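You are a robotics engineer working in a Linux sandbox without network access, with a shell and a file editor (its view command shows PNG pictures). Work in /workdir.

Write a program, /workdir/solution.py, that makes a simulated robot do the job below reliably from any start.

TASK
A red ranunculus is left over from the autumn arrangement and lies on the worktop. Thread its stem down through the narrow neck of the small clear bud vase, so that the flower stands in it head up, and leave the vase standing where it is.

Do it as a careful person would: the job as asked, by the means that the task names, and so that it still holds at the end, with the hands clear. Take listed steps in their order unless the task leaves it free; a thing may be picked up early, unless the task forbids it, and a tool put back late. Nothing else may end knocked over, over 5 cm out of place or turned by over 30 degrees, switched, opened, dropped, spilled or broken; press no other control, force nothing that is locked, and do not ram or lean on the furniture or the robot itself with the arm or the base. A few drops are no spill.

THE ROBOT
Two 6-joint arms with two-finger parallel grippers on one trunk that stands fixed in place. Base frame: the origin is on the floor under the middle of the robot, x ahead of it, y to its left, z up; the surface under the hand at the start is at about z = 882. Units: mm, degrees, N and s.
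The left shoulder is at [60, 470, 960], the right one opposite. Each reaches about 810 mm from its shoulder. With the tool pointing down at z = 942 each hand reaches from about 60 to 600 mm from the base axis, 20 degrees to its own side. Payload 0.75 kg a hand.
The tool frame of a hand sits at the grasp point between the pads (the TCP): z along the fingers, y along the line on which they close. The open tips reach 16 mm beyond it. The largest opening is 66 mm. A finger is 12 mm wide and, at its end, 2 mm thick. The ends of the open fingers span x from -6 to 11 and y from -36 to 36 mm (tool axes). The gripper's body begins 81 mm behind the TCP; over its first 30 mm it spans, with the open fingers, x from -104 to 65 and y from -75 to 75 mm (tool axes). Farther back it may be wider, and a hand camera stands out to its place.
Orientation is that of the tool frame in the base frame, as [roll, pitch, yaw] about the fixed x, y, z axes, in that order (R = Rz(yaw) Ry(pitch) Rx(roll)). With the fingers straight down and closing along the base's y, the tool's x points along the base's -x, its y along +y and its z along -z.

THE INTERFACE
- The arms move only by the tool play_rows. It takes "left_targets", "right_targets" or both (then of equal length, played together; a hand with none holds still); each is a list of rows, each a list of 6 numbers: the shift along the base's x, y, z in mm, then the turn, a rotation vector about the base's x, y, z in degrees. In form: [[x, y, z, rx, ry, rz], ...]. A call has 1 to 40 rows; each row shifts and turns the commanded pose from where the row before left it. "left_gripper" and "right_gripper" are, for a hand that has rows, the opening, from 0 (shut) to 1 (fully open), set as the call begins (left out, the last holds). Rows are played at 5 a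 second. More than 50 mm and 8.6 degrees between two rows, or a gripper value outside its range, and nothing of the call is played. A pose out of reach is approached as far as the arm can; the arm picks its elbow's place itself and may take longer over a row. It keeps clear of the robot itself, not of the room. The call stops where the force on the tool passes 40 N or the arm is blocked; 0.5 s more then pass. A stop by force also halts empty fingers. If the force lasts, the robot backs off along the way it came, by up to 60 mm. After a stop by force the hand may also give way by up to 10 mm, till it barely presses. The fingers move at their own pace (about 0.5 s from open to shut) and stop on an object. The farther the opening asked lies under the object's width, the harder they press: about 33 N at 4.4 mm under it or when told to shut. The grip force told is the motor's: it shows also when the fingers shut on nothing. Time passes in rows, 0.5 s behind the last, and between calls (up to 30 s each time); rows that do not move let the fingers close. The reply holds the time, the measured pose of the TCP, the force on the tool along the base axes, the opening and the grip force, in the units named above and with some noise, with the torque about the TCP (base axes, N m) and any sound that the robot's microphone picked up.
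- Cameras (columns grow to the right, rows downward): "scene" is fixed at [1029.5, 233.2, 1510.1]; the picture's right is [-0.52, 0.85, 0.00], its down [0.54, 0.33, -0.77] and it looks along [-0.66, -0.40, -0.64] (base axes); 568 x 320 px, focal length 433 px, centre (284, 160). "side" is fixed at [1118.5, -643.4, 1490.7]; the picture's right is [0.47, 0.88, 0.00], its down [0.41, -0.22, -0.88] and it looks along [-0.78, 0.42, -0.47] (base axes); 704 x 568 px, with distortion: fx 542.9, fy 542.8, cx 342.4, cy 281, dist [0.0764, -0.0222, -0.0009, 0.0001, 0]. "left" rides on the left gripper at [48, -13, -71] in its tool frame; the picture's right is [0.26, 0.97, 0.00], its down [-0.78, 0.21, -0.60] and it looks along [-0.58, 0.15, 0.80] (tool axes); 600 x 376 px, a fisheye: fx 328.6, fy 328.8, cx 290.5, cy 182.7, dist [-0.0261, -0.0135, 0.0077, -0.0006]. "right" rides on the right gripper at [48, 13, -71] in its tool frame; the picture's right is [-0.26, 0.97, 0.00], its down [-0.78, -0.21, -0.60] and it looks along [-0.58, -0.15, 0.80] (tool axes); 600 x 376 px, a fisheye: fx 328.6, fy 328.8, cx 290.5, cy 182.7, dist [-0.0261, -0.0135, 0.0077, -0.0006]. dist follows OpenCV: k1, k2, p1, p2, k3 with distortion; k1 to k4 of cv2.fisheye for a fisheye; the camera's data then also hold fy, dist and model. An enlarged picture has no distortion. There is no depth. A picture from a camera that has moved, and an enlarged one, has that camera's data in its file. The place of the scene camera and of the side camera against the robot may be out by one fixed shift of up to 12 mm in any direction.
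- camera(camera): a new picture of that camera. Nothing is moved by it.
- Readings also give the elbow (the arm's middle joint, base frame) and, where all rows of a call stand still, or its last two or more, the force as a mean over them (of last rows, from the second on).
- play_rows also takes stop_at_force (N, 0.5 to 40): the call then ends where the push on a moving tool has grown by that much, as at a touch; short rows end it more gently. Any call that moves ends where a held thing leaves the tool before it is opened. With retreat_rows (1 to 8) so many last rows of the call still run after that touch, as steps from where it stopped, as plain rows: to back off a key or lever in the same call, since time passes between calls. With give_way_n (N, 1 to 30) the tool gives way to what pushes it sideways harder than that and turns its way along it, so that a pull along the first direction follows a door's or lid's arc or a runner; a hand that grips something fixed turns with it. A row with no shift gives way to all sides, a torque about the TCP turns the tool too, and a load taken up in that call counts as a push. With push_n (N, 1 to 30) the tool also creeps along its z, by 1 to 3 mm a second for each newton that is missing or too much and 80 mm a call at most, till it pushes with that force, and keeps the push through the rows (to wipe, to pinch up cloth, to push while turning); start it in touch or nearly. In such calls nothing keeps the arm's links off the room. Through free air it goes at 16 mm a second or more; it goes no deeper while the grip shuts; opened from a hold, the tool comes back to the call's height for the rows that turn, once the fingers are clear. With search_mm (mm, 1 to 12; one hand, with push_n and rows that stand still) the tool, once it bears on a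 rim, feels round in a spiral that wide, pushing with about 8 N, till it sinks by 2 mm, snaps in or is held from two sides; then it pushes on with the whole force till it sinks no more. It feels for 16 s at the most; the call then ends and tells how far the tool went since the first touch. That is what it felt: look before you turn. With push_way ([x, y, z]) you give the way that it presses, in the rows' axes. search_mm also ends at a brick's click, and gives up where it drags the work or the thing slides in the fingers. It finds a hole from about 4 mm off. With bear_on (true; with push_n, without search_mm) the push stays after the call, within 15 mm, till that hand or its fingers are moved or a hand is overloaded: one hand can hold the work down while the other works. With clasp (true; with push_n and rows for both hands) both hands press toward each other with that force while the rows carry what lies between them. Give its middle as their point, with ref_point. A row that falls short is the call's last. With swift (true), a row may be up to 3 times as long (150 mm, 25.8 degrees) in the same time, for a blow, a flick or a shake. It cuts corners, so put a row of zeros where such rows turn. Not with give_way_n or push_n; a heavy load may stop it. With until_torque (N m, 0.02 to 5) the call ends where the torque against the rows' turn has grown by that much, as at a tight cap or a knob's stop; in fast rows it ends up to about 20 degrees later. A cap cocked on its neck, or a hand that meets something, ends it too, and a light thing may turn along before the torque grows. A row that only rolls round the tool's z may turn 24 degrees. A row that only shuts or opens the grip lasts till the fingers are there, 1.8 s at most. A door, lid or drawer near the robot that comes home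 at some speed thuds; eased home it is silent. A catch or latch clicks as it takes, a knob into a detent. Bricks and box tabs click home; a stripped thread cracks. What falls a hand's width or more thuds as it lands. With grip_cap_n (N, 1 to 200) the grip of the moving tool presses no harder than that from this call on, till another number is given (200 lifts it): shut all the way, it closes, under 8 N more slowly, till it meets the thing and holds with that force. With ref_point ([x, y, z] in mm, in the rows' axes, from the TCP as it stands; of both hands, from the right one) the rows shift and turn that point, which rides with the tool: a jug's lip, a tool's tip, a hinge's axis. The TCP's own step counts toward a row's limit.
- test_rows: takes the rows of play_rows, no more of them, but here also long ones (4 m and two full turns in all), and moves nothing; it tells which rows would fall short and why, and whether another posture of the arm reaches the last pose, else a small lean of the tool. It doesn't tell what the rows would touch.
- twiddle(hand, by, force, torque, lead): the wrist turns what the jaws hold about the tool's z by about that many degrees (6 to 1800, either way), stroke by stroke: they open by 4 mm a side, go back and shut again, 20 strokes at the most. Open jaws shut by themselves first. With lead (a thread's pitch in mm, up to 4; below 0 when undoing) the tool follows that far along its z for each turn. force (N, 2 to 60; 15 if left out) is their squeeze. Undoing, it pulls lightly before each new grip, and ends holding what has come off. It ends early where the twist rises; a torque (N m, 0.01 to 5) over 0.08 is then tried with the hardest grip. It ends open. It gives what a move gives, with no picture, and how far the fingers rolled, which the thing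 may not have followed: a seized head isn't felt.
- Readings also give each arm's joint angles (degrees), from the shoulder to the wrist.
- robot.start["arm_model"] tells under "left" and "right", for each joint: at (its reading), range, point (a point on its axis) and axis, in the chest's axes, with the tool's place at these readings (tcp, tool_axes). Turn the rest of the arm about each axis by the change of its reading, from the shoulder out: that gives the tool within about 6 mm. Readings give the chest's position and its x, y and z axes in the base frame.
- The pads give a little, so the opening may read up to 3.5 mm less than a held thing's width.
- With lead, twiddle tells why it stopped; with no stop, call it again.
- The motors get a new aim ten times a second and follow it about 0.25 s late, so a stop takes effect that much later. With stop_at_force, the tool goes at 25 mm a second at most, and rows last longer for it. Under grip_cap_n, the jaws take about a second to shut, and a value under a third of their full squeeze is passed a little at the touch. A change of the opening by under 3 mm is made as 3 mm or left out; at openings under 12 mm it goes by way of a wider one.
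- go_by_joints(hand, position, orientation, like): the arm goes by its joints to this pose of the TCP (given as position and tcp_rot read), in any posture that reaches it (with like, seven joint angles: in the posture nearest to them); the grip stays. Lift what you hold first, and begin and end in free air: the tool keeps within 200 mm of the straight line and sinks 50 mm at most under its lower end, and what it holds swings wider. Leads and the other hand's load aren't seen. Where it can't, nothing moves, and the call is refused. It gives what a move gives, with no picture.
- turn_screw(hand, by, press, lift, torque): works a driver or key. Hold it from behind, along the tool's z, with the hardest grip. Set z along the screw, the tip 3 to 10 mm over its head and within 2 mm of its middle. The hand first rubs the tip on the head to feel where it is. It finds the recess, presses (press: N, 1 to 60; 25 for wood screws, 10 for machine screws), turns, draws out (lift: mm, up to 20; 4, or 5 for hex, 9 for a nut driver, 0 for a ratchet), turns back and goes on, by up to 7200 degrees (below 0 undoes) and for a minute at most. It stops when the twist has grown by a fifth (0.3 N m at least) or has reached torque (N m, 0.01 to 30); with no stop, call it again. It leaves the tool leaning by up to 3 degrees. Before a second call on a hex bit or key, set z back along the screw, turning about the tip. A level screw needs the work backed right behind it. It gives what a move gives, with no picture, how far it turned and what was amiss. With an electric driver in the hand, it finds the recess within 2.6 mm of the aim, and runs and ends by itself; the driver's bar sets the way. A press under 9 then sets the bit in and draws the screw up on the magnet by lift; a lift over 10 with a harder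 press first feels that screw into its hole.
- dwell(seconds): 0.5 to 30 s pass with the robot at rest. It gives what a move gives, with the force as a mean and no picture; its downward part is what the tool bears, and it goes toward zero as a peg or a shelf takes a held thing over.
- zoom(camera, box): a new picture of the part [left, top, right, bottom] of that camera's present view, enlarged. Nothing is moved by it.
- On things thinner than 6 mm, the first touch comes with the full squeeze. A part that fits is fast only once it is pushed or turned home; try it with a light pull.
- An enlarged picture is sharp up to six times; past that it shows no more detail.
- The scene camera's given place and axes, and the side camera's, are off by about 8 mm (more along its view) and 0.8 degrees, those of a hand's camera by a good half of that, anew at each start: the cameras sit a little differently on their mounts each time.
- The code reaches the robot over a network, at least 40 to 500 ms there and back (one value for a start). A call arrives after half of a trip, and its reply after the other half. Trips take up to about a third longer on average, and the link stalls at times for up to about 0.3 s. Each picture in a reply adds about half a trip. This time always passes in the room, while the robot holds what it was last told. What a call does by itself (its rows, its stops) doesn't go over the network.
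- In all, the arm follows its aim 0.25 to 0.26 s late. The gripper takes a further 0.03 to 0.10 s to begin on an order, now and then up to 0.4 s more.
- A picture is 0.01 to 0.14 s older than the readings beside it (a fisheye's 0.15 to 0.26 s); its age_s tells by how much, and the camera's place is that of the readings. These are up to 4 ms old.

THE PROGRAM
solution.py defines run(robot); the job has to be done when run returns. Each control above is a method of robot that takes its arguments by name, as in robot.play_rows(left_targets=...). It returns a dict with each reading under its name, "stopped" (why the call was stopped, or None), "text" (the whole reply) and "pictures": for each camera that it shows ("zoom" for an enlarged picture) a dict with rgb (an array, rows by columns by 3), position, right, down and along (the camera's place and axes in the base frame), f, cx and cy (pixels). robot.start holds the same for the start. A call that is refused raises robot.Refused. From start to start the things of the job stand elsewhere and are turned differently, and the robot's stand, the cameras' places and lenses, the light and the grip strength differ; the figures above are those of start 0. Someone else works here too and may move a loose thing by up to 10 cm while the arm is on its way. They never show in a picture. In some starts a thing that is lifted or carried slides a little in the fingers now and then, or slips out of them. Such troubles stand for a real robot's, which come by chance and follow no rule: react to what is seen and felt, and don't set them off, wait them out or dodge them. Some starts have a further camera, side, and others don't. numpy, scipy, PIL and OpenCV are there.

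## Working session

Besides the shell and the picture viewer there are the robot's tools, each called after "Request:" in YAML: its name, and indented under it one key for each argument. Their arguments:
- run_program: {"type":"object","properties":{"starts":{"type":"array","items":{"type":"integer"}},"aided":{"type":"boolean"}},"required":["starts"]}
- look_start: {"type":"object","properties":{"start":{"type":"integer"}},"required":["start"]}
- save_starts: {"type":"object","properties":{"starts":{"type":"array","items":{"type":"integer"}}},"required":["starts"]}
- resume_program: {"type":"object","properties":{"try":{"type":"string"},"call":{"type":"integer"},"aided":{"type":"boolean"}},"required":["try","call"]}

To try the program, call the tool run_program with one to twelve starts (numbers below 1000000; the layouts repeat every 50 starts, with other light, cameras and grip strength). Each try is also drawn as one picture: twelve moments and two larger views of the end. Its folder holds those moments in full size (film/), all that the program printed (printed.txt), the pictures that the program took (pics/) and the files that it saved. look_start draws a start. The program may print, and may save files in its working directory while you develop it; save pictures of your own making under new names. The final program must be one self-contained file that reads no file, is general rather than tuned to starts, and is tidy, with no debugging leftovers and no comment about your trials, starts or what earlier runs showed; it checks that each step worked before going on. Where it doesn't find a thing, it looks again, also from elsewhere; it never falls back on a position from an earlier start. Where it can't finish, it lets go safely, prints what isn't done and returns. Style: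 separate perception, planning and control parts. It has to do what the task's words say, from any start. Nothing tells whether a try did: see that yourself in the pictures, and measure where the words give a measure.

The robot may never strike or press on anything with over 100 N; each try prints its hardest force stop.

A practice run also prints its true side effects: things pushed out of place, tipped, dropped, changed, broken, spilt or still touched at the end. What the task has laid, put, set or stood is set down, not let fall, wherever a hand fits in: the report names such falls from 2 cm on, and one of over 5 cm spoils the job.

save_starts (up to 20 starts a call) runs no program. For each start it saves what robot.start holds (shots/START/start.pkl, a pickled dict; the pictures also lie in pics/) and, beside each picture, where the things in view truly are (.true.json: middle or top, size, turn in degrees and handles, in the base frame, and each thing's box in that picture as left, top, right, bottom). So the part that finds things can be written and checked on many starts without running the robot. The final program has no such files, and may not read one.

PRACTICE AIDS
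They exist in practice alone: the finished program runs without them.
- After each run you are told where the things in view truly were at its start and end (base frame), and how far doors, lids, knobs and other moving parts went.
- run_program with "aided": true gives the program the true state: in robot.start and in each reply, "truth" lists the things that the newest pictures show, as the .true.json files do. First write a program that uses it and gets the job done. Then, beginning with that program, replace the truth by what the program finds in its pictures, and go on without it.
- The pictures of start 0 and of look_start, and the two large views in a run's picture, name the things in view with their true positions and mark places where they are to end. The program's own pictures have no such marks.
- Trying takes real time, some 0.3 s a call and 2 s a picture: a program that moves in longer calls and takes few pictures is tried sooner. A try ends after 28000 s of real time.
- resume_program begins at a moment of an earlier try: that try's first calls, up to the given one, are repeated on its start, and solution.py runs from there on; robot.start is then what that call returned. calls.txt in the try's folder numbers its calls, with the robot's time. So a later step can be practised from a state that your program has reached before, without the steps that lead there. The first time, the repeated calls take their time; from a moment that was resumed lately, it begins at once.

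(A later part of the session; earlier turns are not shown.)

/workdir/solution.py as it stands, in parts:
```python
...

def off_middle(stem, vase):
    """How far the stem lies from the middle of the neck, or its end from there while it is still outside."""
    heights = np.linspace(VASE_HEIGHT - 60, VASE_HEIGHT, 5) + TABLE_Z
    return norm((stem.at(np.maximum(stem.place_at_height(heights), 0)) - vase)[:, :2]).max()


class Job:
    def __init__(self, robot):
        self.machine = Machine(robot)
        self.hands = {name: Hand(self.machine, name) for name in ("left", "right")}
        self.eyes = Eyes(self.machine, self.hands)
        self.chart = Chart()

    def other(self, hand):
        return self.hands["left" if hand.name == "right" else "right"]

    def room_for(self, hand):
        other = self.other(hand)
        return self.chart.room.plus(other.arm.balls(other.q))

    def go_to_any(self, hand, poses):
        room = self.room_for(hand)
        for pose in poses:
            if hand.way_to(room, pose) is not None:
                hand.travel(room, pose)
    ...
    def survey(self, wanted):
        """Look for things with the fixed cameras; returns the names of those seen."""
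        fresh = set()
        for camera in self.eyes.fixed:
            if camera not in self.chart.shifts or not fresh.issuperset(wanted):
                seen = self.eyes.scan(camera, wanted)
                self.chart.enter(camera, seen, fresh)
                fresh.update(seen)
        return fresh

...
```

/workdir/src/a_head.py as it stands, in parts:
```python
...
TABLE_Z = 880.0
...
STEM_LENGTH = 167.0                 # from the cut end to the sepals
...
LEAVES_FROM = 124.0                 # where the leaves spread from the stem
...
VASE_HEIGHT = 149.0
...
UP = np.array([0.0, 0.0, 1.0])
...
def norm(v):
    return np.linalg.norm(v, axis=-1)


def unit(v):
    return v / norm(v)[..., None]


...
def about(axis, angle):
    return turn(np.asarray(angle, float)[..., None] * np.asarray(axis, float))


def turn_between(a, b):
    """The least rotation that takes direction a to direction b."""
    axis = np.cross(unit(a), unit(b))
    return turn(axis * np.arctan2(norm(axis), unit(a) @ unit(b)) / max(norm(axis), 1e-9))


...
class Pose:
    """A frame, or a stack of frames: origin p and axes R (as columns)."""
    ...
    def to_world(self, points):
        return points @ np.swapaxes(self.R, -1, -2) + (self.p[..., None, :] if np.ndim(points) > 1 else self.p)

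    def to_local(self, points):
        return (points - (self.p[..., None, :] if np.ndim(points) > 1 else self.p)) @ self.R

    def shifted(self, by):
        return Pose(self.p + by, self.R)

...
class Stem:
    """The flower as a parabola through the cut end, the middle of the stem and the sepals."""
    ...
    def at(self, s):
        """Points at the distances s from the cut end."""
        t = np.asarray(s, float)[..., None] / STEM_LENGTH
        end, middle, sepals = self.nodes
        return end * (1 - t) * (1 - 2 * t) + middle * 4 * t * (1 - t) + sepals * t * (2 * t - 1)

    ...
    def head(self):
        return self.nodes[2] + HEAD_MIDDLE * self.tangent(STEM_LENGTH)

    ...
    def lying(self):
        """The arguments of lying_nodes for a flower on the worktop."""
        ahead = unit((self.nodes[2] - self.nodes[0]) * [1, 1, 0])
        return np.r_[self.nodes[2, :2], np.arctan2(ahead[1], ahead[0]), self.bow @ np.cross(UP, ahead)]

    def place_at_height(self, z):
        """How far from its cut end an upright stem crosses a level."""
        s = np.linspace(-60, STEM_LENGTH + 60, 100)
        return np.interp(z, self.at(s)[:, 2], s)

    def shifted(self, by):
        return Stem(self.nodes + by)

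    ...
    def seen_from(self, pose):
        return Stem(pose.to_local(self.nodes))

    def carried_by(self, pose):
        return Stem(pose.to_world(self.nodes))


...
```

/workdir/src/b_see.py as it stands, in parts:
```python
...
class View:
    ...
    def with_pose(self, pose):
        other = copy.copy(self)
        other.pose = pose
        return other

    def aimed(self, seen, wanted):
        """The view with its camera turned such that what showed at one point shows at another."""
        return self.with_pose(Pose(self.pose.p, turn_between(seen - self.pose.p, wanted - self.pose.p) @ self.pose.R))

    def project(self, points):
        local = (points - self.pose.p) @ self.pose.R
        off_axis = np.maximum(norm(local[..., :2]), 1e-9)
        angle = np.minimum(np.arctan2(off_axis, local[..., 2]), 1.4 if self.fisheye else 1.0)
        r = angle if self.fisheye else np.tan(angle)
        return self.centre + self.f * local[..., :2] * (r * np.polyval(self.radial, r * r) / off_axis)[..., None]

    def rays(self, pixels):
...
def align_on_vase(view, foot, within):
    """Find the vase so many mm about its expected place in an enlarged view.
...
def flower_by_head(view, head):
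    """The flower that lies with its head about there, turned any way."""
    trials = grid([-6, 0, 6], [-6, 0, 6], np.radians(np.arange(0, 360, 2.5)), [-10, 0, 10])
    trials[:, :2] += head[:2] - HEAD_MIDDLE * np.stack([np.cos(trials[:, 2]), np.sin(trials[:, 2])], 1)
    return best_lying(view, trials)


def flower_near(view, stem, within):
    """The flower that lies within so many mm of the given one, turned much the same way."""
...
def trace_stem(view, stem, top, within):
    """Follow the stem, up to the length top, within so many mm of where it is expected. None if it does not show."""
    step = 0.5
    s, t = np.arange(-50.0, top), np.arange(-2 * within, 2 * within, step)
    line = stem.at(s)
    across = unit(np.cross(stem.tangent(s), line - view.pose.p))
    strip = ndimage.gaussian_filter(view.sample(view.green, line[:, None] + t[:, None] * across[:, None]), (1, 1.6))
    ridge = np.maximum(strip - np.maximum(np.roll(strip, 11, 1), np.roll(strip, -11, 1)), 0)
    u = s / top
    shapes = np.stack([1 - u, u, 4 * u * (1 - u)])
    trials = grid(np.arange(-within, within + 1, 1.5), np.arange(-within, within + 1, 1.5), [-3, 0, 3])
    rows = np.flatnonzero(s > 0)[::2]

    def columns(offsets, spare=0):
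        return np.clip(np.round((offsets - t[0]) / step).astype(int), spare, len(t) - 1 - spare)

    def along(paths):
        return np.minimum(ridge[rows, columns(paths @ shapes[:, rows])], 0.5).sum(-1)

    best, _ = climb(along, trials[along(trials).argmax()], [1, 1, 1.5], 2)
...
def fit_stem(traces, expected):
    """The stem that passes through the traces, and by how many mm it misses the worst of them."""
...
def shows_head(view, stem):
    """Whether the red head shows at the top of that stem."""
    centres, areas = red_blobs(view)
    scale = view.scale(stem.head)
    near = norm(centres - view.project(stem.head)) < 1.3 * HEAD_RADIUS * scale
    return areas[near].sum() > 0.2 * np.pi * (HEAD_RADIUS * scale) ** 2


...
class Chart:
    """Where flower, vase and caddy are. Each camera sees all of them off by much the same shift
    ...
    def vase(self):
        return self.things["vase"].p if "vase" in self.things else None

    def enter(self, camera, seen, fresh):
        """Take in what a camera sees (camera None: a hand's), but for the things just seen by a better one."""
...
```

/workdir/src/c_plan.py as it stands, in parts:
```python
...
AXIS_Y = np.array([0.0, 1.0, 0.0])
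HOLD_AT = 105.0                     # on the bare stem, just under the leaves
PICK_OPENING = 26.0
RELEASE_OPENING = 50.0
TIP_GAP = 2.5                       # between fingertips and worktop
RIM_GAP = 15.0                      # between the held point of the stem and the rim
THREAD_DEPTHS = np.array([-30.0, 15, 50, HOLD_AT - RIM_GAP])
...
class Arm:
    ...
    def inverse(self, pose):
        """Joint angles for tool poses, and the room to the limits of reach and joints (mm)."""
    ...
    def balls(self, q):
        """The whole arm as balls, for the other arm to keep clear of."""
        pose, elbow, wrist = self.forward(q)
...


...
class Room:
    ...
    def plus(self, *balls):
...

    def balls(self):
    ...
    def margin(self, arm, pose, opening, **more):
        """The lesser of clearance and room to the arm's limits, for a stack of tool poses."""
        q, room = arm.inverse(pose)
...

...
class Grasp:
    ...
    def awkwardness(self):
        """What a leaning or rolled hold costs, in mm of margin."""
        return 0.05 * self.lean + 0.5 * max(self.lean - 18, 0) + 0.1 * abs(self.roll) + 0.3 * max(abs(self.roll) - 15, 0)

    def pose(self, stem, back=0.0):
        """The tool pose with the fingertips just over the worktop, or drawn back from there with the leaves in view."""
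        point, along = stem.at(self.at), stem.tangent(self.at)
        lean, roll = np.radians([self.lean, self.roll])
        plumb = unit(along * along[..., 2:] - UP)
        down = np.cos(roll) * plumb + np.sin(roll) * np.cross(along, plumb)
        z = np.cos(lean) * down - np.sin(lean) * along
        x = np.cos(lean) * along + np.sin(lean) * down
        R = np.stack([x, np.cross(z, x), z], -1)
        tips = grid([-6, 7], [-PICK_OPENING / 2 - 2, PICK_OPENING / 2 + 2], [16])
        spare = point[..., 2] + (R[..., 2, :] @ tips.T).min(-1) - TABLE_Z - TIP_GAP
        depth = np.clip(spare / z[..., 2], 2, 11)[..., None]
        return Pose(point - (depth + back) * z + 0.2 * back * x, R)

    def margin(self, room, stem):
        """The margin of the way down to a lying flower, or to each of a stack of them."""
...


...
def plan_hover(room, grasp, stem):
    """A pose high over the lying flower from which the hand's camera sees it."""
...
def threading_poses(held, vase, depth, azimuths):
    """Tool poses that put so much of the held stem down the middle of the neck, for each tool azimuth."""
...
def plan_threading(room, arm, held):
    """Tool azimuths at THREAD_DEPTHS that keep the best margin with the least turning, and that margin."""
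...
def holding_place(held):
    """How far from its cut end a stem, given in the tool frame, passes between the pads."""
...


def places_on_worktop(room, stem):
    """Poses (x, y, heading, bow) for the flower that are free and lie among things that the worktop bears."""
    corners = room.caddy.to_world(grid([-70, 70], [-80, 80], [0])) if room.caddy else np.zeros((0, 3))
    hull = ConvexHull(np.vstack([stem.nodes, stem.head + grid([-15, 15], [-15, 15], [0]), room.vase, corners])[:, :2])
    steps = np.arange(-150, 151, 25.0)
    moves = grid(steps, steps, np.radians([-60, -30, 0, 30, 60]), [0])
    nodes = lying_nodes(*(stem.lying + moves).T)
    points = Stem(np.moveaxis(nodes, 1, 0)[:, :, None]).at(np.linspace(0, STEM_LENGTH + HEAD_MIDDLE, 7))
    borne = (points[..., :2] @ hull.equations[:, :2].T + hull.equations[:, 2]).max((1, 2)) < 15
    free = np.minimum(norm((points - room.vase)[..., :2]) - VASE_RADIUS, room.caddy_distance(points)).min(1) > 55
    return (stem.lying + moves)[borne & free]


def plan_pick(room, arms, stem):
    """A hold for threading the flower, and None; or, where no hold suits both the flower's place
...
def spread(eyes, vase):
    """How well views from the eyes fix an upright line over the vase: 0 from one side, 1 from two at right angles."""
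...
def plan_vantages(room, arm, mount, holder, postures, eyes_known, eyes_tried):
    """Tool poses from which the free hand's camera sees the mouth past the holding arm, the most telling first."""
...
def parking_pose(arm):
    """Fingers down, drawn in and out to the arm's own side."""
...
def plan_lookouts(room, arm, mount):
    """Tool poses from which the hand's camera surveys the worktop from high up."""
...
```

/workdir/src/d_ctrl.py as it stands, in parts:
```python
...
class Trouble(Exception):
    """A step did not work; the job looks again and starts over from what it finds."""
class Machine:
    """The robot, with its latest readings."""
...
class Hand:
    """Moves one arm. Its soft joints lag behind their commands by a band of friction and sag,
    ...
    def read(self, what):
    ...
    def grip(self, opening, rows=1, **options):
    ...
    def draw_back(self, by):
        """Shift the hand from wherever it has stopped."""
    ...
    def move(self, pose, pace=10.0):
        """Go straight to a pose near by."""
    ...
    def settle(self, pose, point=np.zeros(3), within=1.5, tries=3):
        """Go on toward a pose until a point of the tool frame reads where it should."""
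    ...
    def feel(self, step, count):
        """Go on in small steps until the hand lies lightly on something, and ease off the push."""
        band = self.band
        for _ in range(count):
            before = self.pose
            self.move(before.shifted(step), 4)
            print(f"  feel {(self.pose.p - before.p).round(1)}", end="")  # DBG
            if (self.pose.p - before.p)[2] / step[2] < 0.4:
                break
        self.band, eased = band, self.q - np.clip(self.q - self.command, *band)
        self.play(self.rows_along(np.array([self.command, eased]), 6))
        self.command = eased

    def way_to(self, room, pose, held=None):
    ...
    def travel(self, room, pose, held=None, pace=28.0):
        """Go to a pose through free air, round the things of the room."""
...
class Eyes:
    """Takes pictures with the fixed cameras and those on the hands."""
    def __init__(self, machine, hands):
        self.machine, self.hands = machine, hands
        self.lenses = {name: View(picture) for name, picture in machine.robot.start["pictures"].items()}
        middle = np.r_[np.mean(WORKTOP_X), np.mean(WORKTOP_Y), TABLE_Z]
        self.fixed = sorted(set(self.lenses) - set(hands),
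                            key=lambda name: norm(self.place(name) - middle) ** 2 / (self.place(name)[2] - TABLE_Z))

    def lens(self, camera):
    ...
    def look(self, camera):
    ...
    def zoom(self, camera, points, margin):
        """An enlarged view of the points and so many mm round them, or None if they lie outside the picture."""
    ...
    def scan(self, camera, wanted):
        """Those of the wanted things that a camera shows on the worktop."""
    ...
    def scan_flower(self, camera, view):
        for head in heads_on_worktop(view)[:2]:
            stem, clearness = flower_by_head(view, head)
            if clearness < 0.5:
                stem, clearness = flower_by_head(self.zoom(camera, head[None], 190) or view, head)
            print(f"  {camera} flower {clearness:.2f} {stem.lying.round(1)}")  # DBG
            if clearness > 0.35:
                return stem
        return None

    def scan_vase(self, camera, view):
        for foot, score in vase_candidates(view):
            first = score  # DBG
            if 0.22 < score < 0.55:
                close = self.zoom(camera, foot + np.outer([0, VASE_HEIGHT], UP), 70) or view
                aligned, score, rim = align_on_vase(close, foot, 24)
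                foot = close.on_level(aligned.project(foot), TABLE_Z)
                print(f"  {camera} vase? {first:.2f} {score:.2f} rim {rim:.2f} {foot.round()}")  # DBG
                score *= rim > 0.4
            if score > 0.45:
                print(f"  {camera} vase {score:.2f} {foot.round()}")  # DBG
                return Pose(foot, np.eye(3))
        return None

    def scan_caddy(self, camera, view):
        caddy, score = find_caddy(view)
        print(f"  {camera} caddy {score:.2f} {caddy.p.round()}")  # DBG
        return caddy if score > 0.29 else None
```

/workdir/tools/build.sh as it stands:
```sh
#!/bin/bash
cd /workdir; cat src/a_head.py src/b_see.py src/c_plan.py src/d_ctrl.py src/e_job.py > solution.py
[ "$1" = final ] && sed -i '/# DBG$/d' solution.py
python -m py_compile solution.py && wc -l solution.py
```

View /workdir/view/a.png

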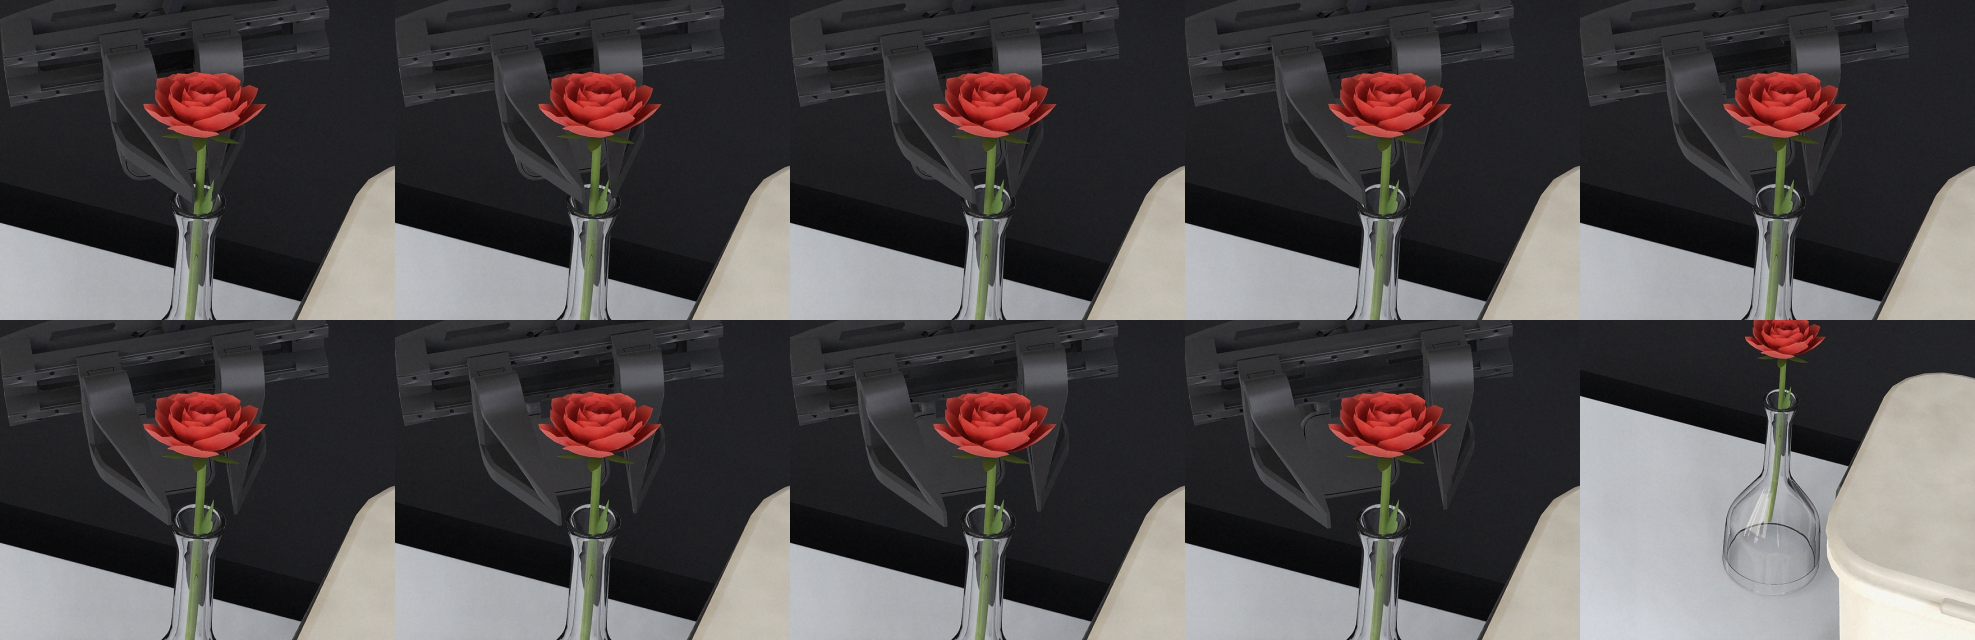

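View /workdir/view/b.png

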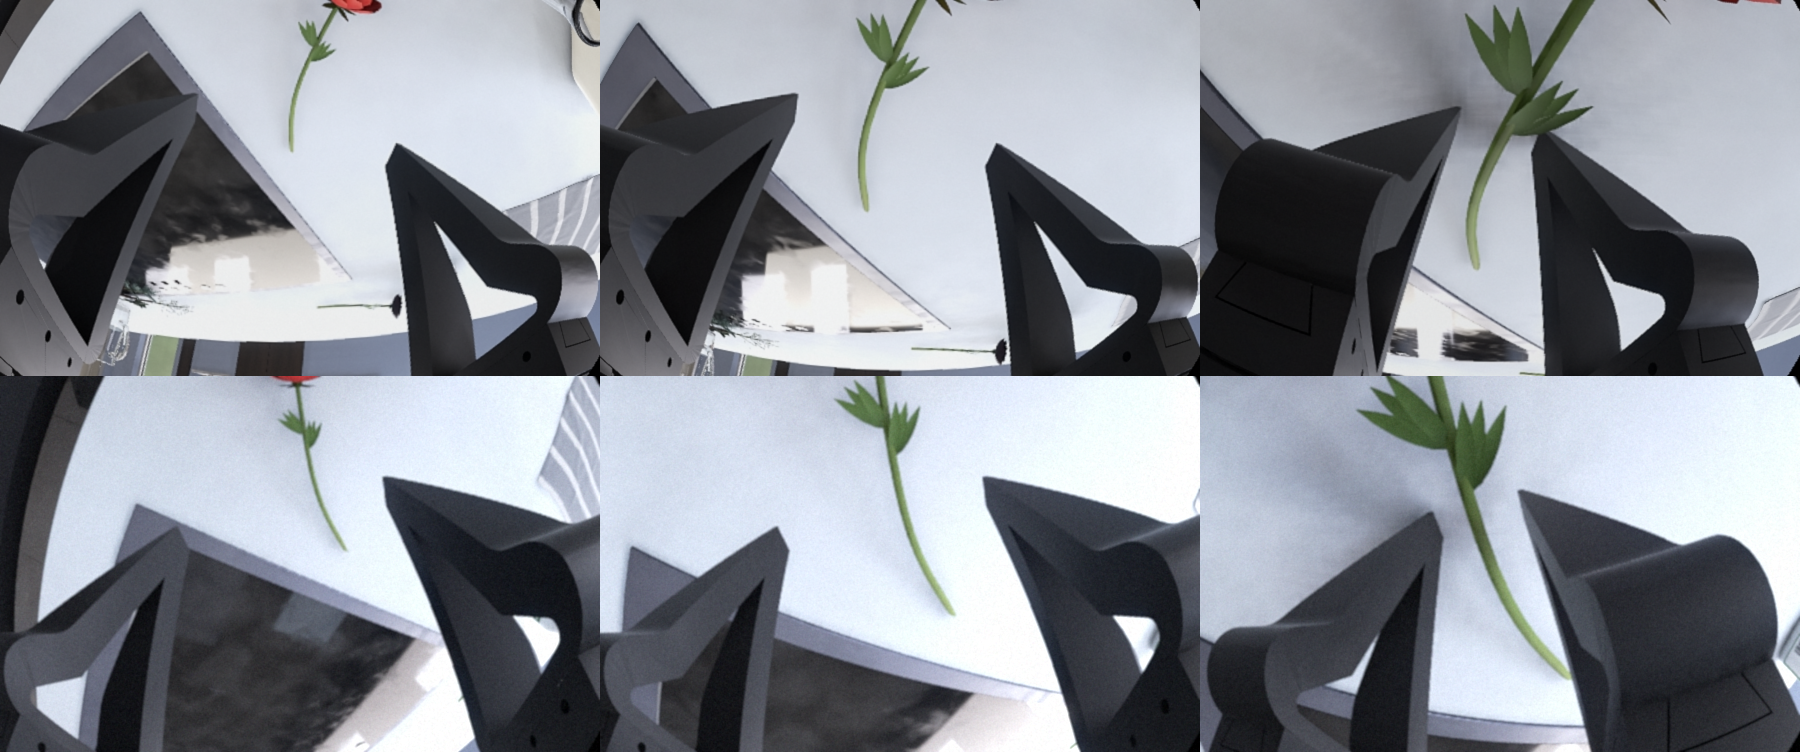

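```bash
cd /workdir; cat > src/e_job.py <<'E'


class Rig:
    """Both hands and all cameras, with the chart of what they have seen."""

    def __init__(self, robot):
        machine = Machine(robot)
        self.hands = {name: Hand(machine, name) for name in ("right", "left")}
        self.eyes = Eyes(machine, self.hands)
        self.chart = Chart()

    def other(self, hand):
        return self.hands["left" if hand.name == "right" else "right"]

    def room_for(self, hand):
        other = self.other(hand)
        return self.chart.room.plus(other.arm.balls(other.q))

    def go_to_any(self, hand, poses):
        """Travel to the first of the poses to which there is a clear way."""
        room = self.room_for(hand)
        for pose in poses:
            if hand.way_to(room, pose) is not None:
                hand.travel(room, pose)
                return True
        return False

    def park(self, *hands):
        away = [hand for hand in hands if norm(hand.pose.p - parking_pose(hand.arm).p) > 20]
        for hand in [hand for hand in away if not self.go_to_any(hand, [parking_pose(hand.arm)])]:
            hand.travel(self.room_for(hand), parking_pose(hand.arm))

    def survey(self, wanted):
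        """Look for things with the fixed cameras; returns the names of those seen."""
        fresh = set()
        for camera in self.eyes.fixed:
            if not self.chart.things.keys() - fresh and camera not in self.chart.shifts or not fresh.issuperset(wanted):
                seen = self.eyes.scan(camera, wanted)
                self.chart.enter(camera, seen, fresh)
                fresh.update(seen)
        return fresh

    def search(self, hands, wanted):
        """Survey, and look from above with the given hands for what the fixed cameras do not show."""
        fresh = self.survey(wanted)
        for hand in hands:
            if fresh.issuperset(wanted):
                break
            hand.grip(66.0)
            for pose in plan_lookouts(self.room_for(hand), hand.arm, hand.mount):
                if not fresh.issuperset(wanted) and self.go_to_any(hand, [pose]):
                    seen = self.eyes.scan(hand.name, wanted)
                    self.chart.enter(None, seen, fresh)
                    fresh.update(seen)
            self.park(hand)
        return fresh


class Gauge:
    """Measures an upright stem against the vase, with the fixed cameras and the free hand's."""

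    def __init__(self, rig, holder, postures):
        self.rig, self.holder, self.postures = rig, holder, postures
        self.watcher = rig.other(holder)
        self.offsets = {}                   # per camera: where the mouth shows, less where the chart has it
        self.views = []                     # the latest views that show the vase

    def trace(self, camera, expected, top, slack):
        chart = self.rig.chart
        mouth = chart.vase + VASE_HEIGHT * UP
        offset = self.offsets.get(camera, -chart.shifts.get(camera, np.zeros(3)))
        within = 26 if camera in self.offsets or camera in chart.shifts else 66
        points = np.array([chart.vase, mouth, expected.at(top), expected.at(top + 25)])
        view = self.rig.eyes.zoom(camera, points + offset, max(within, slack) + 22)
        if view is None:
            return None
        aligned, whole, rim = align_on_vase(view.aimed(mouth + offset, mouth), chart.vase, within)
        trace = None
        if whole > 0.33 and rim > 0.25:
            self.offsets[camera] = view.pose.p + view.rays(aligned.project(mouth)) * norm(mouth - view.pose.p) - mouth
            self.views.append(aligned)
            trace = trace_stem(aligned, expected, top, slack)
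        print(f"  {camera} {whole:.2f} {rim:.2f} {trace and len(trace.pixels)}", end="")  # DBG
        return trace

    def move_watcher(self, eyes_known, eyes_tried):
        vantages = plan_vantages(self.rig.chart.room, self.watcher.arm, self.watcher.mount, self.holder.arm,
                                 [self.holder.q] + self.postures, eyes_known, eyes_tried)
        self.watcher.grip(66.0)
        self.offsets.pop(self.watcher.name, None)
        return self.rig.go_to_any(self.watcher, vantages[:5])

    def measure(self, expected, top, slack=36):
        """The stem as it is now, from its cut end up to the length top, or None if it does not show."""
        eyes, name = self.rig.eyes, self.watcher.name
        watching = name in self.offsets
        self.views, tried = [], [eyes.place(name)] * watching
        traces = [self.trace(camera, expected, top, slack) for camera in eyes.fixed + [name] * watching]
        for moves in range(4):
            traces = [trace for trace in traces if trace]
            places = [trace.view.pose.p for trace in traces]
            if spread(places, self.rig.chart.vase) > (0.14 if tried else 0.3):
                stem, _ = fit_stem(traces, expected)
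                stem, miss = fit_stem([trace_stem(trace.view, stem, top, 9) or trace for trace in traces], stem)
                print(f" miss {miss:.1f} spread {spread(places, self.rig.chart.vase):.2f}", end="")  # DBG
                if miss < 2.5:
                    return stem
                traces, places = traces[-1:], places[-1:]
            if moves == 3 or not self.move_watcher(places, tried):
                return None
            tried.append(eyes.place(name))
            traces.append(self.trace(name, expected, top, slack))


# ======================================================================================
# The job
# ======================================================================================

THINGS = ("flower", "vase", "caddy")


class Picking:
    """Takes the flower from the worktop with one hand, and lays it down again."""

    def __init__(self, rig, grasp):
        self.rig, self.chart, self.grasp = rig, rig.chart, grasp
        self.hand = rig.hands[grasp.arm.name]

    def look_down(self, within, sag=0.0):
        """The flower as the hand's own camera sees it, if the hand reads sag too high."""
        view = self.rig.eyes.look(self.hand.name)
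        stem, clearness = flower_near(view.with_pose(view.pose.shifted(-sag * UP)), self.chart.things["flower"], within)
        print(f"  under {clearness:.2f} {(stem.p - self.chart.things['flower'].p).round(1)[:2]} {stem.lying.round(1)[2:]}", end="")  # DBG
        if clearness < 0.35:
            raise Trouble("the flower is not where it was")
        return stem

    def approach(self):
        """Bring the open fingers close over the flower, and the chart in line with what their camera sees."""
        room = self.rig.room_for(self.hand)
        self.hand.grip(66.0)
        self.hand.travel(room, plan_hover(room, self.grasp, self.chart.things["flower"]))
        before = dict(self.chart.things)
        fresh = self.rig.survey(THINGS)
        if any(norm(self.chart.things[name].p - thing.p) > 20 for name, thing in before.items()):
            raise Trouble("something has been moved")
        for within in (78, 36, 24, 24):
            stem = self.look_down(within)
            error = stem.p - self.chart.things["flower"].p
            if "flower" in fresh or norm(error) < 35:
                self.chart.shift(error)
            self.chart.things["flower"] = stem
            if within < 78 and norm(error) < 12:
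                return
            if self.grasp.margin(self.rig.room_for(self.hand), stem) < -3:
                raise Trouble("the flower is harder to reach than it seemed")
            self.hand.move(self.grasp.pose(stem, 55), 14)
        raise Trouble("the flower does not show steadily")

    def touch_down(self, pose):
        """Go to a pose along the fingers, and on till their tips lie lightly on the worktop.
        Returns how much higher the hand reads there than the pose."""
        along = pose.R[:, 2] / -pose.R[2, 2]
        self.hand.move(pose.shifted(-7 * along), 8)
        self.hand.settle(pose.shifted(-7 * along), within=2.0, tries=1)
        self.hand.feel(5 * along, 7)
        return self.hand.pose.p[2] - pose.p[2]

    def take(self):
        """Grip the stem and lift it. Returns the flower in the tool frame."""
        hand = self.hand
        self.approach()
        hand.grip(PICK_OPENING, 2)
        stem, sag = self.chart.things["flower"], 0.0
        for _ in range(3):
            sag += self.touch_down(self.grasp.pose(stem).shifted(sag * UP))
            stem = self.chart.things["flower"] = self.look_down(18, sag)
            along, across, _ = hand.pose.to_local(stem.at(self.grasp.at) + sag * UP)
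            print(f" along {along:.1f} across {across:.1f} sag {sag:.1f}")  # DBG
            if abs(along) < 4 and abs(across) < 4:
                break
        held = stem.shifted(sag * UP - across * hand.pose.R[:, 1]).seen_from(hand.pose)
        self.taken = hand.pose.R, stem
        hand.grip(0, 6, grip_cap_n=20)
        print(f"  width {hand.width}")  # DBG
        if not hand.holds or hand.width > 9:
            hand.grip(PICK_OPENING, 3)
            raise Trouble("the fingers have not got the bare stem")
        hand.move(hand.pose.shifted(40 * UP), 10)
        return held

    def lay_down(self, held, place):
        """Set the held flower down so that it lies as the stem place does."""
        R, stem = self.taken
        pose = laying_pose(held, about(UP, place.lying[2] - stem.lying[2]) @ R, place)
        self.hand.travel(self.rig.room_for(self.hand), pose.shifted(35 * UP), held, 16)
        self.hand.move(pose.shifted(10 * UP), 8)
        self.hand.feel(-4 * UP, 8)
        self.hand.grip(PICK_OPENING, 3)
        self.hand.move(self.hand.pose.shifted(-55 * pose.R[:, 2]))


class Threading:
    """Feeds the held flower down the neck of the vase and lets it go."""

    def __init__(self, rig, hand, held):
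        self.rig, self.chart, self.hand, self.held = rig, rig.chart, hand, held
        self.azimuths = self.gauge = None

    @property
    def stem(self):
        return self.held.carried_by(self.hand.pose)

    @property
    def depth(self):
        return TABLE_Z + VASE_HEIGHT - self.stem.nodes[0, 2]

    @property
    def off(self):
        return off_middle(self.stem, self.chart.vase)

    def plan(self):
        self.azimuths, margin = plan_threading(self.chart.room, self.hand.arm, self.held)
        print(f"  threading {margin:.0f} {np.degrees(self.azimuths).round()}")  # DBG
        if margin < -4:
            raise Trouble("the vase cannot be reached with this hold")

    def pose_at(self, depth):
        return threading_poses(self.held, self.chart.vase, depth, np.interp(depth, THREAD_DEPTHS, self.azimuths))

    def go(self, depth, pace):
        self.hand.move(self.pose_at(depth), pace)
        self.hand.settle(self.pose_at(depth), self.held.at(max(depth - 20, 0)))

    def sight(self, slack=36):
        """Measure the held stem, and shift the chart so that it passes between the pads. Returns whether it showed."""
        if not self.hand.holds:
            raise Trouble("the flower has slipped out")
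        pose, place = self.hand.pose, holding_place(self.held)
        stem = self.gauge.measure(self.stem, min(place, LEAVES_FROM) - 12, slack)
        if stem is None:
            return False
        pads = pose.to_world(self.held.at(place) * [0, 0, 1])
        shift = (pads - stem.at(stem.place_at_height(pads[2]))) * [1, 1, 0]
        self.chart.shift(shift)
        self.held = stem.shifted(shift).seen_from(pose)
        print(f" | shift {shift.round()[:2]} depth {self.depth:.0f} off {self.off:.1f} hold {holding_place(self.held):.0f}")  # DBG
        return True

    def present(self):
        """Stand the flower over the vase, wherever that is by the time it gets there."""
        for arrived in range(3):
            before = self.chart.vase
            self.rig.survey(("vase", "caddy"))
            if arrived and norm(self.chart.vase - before) < 15:
                break
            self.plan()
            self.hand.travel(self.rig.room_for(self.hand), self.pose_at(THREAD_DEPTHS[0]), self.held, 20)
        self.gauge = Gauge(self.rig, self.hand, [self.hand.arm.inverse(self.pose_at(THREAD_DEPTHS[-1]))[0]])

    def aim(self):
        """Bring the cut end close over the middle of the mouth."""
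        for count in range(7):
            before = self.stem
            if not self.sight(36 if count else 66):
                raise Trouble("the cameras do not show stem and vase well enough")
            if holding_place(self.held) < LEAST_HOLD:
                raise Trouble("the stem has slid too far in the fingers")
            if self.off < 3.0 and self.depth > -16:
                return
            if count == 0 or norm(self.stem.nodes[0] - before.nodes[0]) > 10:
                self.plan()
            if self.depth > -12 and self.off > 5:
                self.hand.move(self.hand.pose.shifted((self.depth + 18) * UP), 8)
            self.go(-9 if self.off < 25 else -20, 8)
        raise Trouble("the stem does not come to rest over the mouth")

    def feed(self):
        """Lower the stem until the fingers are just over the rim, checking it on the way."""
        for depth in (THREAD_DEPTHS[1], THREAD_DEPTHS[2], np.inf):
            self.go(min(depth, holding_place(self.held) - RIM_GAP), 5)
            seen = self.sight()
            if self.off > 9 or not seen and depth == THREAD_DEPTHS[1]:
                raise Trouble("the stem does not show inside the neck")
        if self.off > 4 or self.depth < holding_place(self.held) - RIM_GAP - 6:
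            self.go(holding_place(self.held) - RIM_GAP, 4)

    def withdraw(self):
        """Take the stem back out, if it is down by the vase."""
        if self.gauge is not None and self.depth > -20:
            self.hand.draw_back(5 * UP)
            if self.off < 9:
                self.go(-5, 6)
            self.hand.move(self.hand.pose.shifted((self.depth + 25) * UP), 8)

    def release(self):
        """Open by degrees, so that the flower sinks between the fingers, and draw them away."""
        for opening in (6.5, 12, 18, 24, 32, RELEASE_OPENING):
            self.hand.grip(opening, 2)
        self.hand.move(self.hand.pose.shifted(way_back(self.hand.pose)), 8)


class Job:
    """Tries until the flower stands in the vase, each time from what it finds."""

    ATTEMPTS = 8

    def __init__(self, robot):
        self.rig = Rig(robot)
        self.chart = self.rig.chart
        self.hands = list(self.rig.hands.values())
        self.picking = self.threading = None

    def stands(self):
        """Whether the flower stands head up with its stem through the neck."""
        holder = self.threading.hand
        gauge = self.threading.gauge or Gauge(self.rig, holder, [])
        gauge.postures = []
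        stem = gauge.measure(standing_stem(self.chart.vase), LEAVES_FROM - 10)
        if stem is None:
            return False
        print(f" | final end {(stem.nodes[0] - self.chart.vase).round(1)} off {off_middle(stem, self.chart.vase):.1f} head {[int(shows_head(view, stem)) for view in gauge.views]}")  # DBG
        return (off_middle(stem, self.chart.vase) < 9 and stem.nodes[0, 2] < TABLE_Z + 70
                and any(shows_head(view, stem) for view in gauge.views))

    def fetch(self):
        """Find the flower and pick it up; returns it in the tool frame, or None where it was only moved."""
        self.rig.park(*self.hands)
        missing = {"flower", "vase"} - self.rig.search(self.hands, THINGS)
        if missing:
            raise Trouble(f"found no {' and no '.join(sorted(missing))} on the worktop")
        grasp, place = plan_pick(self.chart.room, [hand.arm for hand in self.hands], self.chart.things["flower"])
        if grasp is None:
            raise Trouble("neither hand can take the flower where it lies")
        before = self.chart.things["flower"].p
        print(f"plan {grasp.arm.name} {grasp.at} {grasp.lean} {grasp.roll} {place and (place.lying - self.chart.things['flower'].lying).round(1)}")  # DBG
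        self.picking = Picking(self.rig, grasp)
        held = self.picking.take()
        self.threading = Threading(self.rig, self.picking.hand, held)
        if place is not None:
            self.picking.lay_down(held, place.shifted(self.chart.things["flower"].p - before))
            self.threading = None

    def attempt(self):
        if self.threading is not None and not self.threading.hand.holds:
            self.rig.park(self.threading.hand)
            if self.stands():
                return True
            self.threading = None
        if self.threading is None:
            self.fetch()
        if self.threading is not None:
            self.threading.present()
            self.threading.aim()
            self.threading.feed()
            self.threading.release()
            self.rig.park(self.threading.hand)
            return self.stands()
        return False

    def recover(self, put_back):
        """Get the hands clear after trouble; a flower that is still held stays so, unless it is to be put back."""
        for hand in self.hands:
            if hand.shut:
                hand.grip(0, 3)
            if hand.holds and self.threading is not None:
                self.threading.withdraw()
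                if put_back:
                    self.rig.park(self.rig.other(hand))
                    self.picking.lay_down(self.threading.held, self.chart.things["flower"])
                    self.threading = None
            elif hand.shut or hand.pose.p[2] < TABLE_Z + VASE_HEIGHT + 40:
                level = hand.pose.R[2, 2] > -0.7
                hand.grip(RELEASE_OPENING if level else max(hand.width, PICK_OPENING), 3)
                hand.draw_back(way_back(hand.pose))

    def run(self):
        trouble = None
        for count in range(self.ATTEMPTS):
            try:
                if trouble:
                    self.recover(put_back=count % 2 == 0 or "hold" in str(trouble) or "slid" in str(trouble))
                trouble = None
                if self.attempt():
                    self.rig.park(*self.hands)
                    print("The flower stands in the vase.")
                    return
            except Trouble as new:
                trouble = new
                print("TROUBLE", trouble)
        print("Not done.")


def run(robot):
    Job(robot).run()
E
python - <<'E'
p='src/c_plan.py'; s=open(p).read()
s=s.replace("TIP_GAP = 2.5                       # between fingertips and worktop\n","")
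s=s.replace("HOLD_AT = 105.0                     # on the bare stem, just under the leaves\n","HOLD_AT = 104.0                     # on the bare stem, just under the leaves\nLEAST_HOLD = 92.0                   # held lower, the flower would have too far to sink\n")
s=s.replace(" - TABLE_Z - TIP_GAP\n"," - TABLE_Z\n").replace("np.clip(spare / z[..., 2], 2, 11)[..., None]","(spare / z[..., 2])[..., None]")
s=s.replace("with the fingertips just over the worktop","with the fingertips on the worktop")
s=s.replace("def places_on_worktop(",'''def off_middle(stem, vase):
    """How far an upright stem lies from the middle of the neck, or its end from there while it is still outside."""
    heights = np.linspace(VASE_HEIGHT - 60, VASE_HEIGHT, 5) + TABLE_Z
    return norm((stem.at(np.maximum(stem.place_at_height(heights), 0)) - vase)[:, :2]).max()


def standing_stem(vase):
    """About where the flower comes to stand, with its leaves in the mouth."""
    return Stem(vase + np.outer(VASE_HEIGHT - LEAVES_FROM + np.linspace(0, STEM_LENGTH, 3), UP))


def laying_pose(held, R, place):
    """The tool pose, turned about as R, that makes the held stem lie as the stem place does."""
    R = turn_between(R @ (held.nodes[2] - held.nodes[0]), place.nodes[2] - place.nodes[0]) @ R
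    return Pose(place.nodes[[0, 2]].mean(0) - R @ held.nodes[[0, 2]].mean(0), R)


def way_back(pose):
    """The shift that takes open fingers off the flower: level ones stay under its head."""
    back = -pose.R[:, 2]
    return 55 * back if back[2] > 0.7 else 55 * unit(back * [1, 1, 0]) + 15 * UP


def places_on_worktop(''')
s=s.replace("0.1 * abs(self.roll) + 0.3 * max(abs(self.roll) - 15, 0)","0.2 * abs(self.roll) + 0.3 * max(abs(self.roll) - 15, 0)")
open(p,'w').write(s)
p='src/b_see.py'; s=open(p).read()
s=s.replace("2.5)), [-10, 0, 10])","2.5)), [-13, 0, 13])").replace("[-3, 0, 3])\n    rows","[-5, 0, 5])\n    rows")
open(p,'w').write(s)
p='src/d_ctrl.py'; s=open(p).read()
s=s.replace('''            print(f"  feel {(self.pose.p - before.p).round(1)}", end="")  # DBG\n''','''            print(f" {(self.pose.p - before.p)[2]:.1f}", end="")  # DBG\n''')
s=s.replace('''print(f"  {camera} flower {clearness:.2f} {stem.lying.round(1)}")''','''print(f" {camera} F{clearness:.2f}", end="")''')
s=s.replace('''print(f"  {camera} vase? {first:.2f} {score:.2f} rim {rim:.2f} {foot.round()}")''','''print(f" V?{first:.2f}>{score:.2f}/{rim:.2f}", end="")''')
s=s.replace('''print(f"  {camera} vase {score:.2f} {foot.round()}")''','''print(f" V{score:.2f}{foot.round()[:2].astype(int)}", end="")''')
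s=s.replace('''print(f"  {camera} caddy {score:.2f} {caddy.p.round()}")''','''print(f" C{score:.2f}{caddy.p.round()[:2].astype(int)}")''')
open(p,'w').write(s)
E
python - <<'E'
p='/workdir/src/e_job.py'; s=open(p).read()
s=s.replace("if not self.chart.things.keys() - fresh and camera not in self.chart.shifts or not fresh.issuperset(wanted):","if camera not in self.chart.shifts or not fresh.issuperset(wanted):")
s+='''

_run = run  # DBG
def run(robot):  # DBG
    import sys, contextlib  # DBG
    with open("log.txt", "w") as f, contextlib.redirect_stdout(f):  # DBG
        _run(robot)  # DBG
    print([l.strip()[-70:] for l in open("log.txt") if any(k in l for k in ("TROUBLE", "Not done", "stands", "plan"))])  # DBG
'''
open(p,'w').write(s)
E
tools/build.sh
```

```text
1698 solution.py
```

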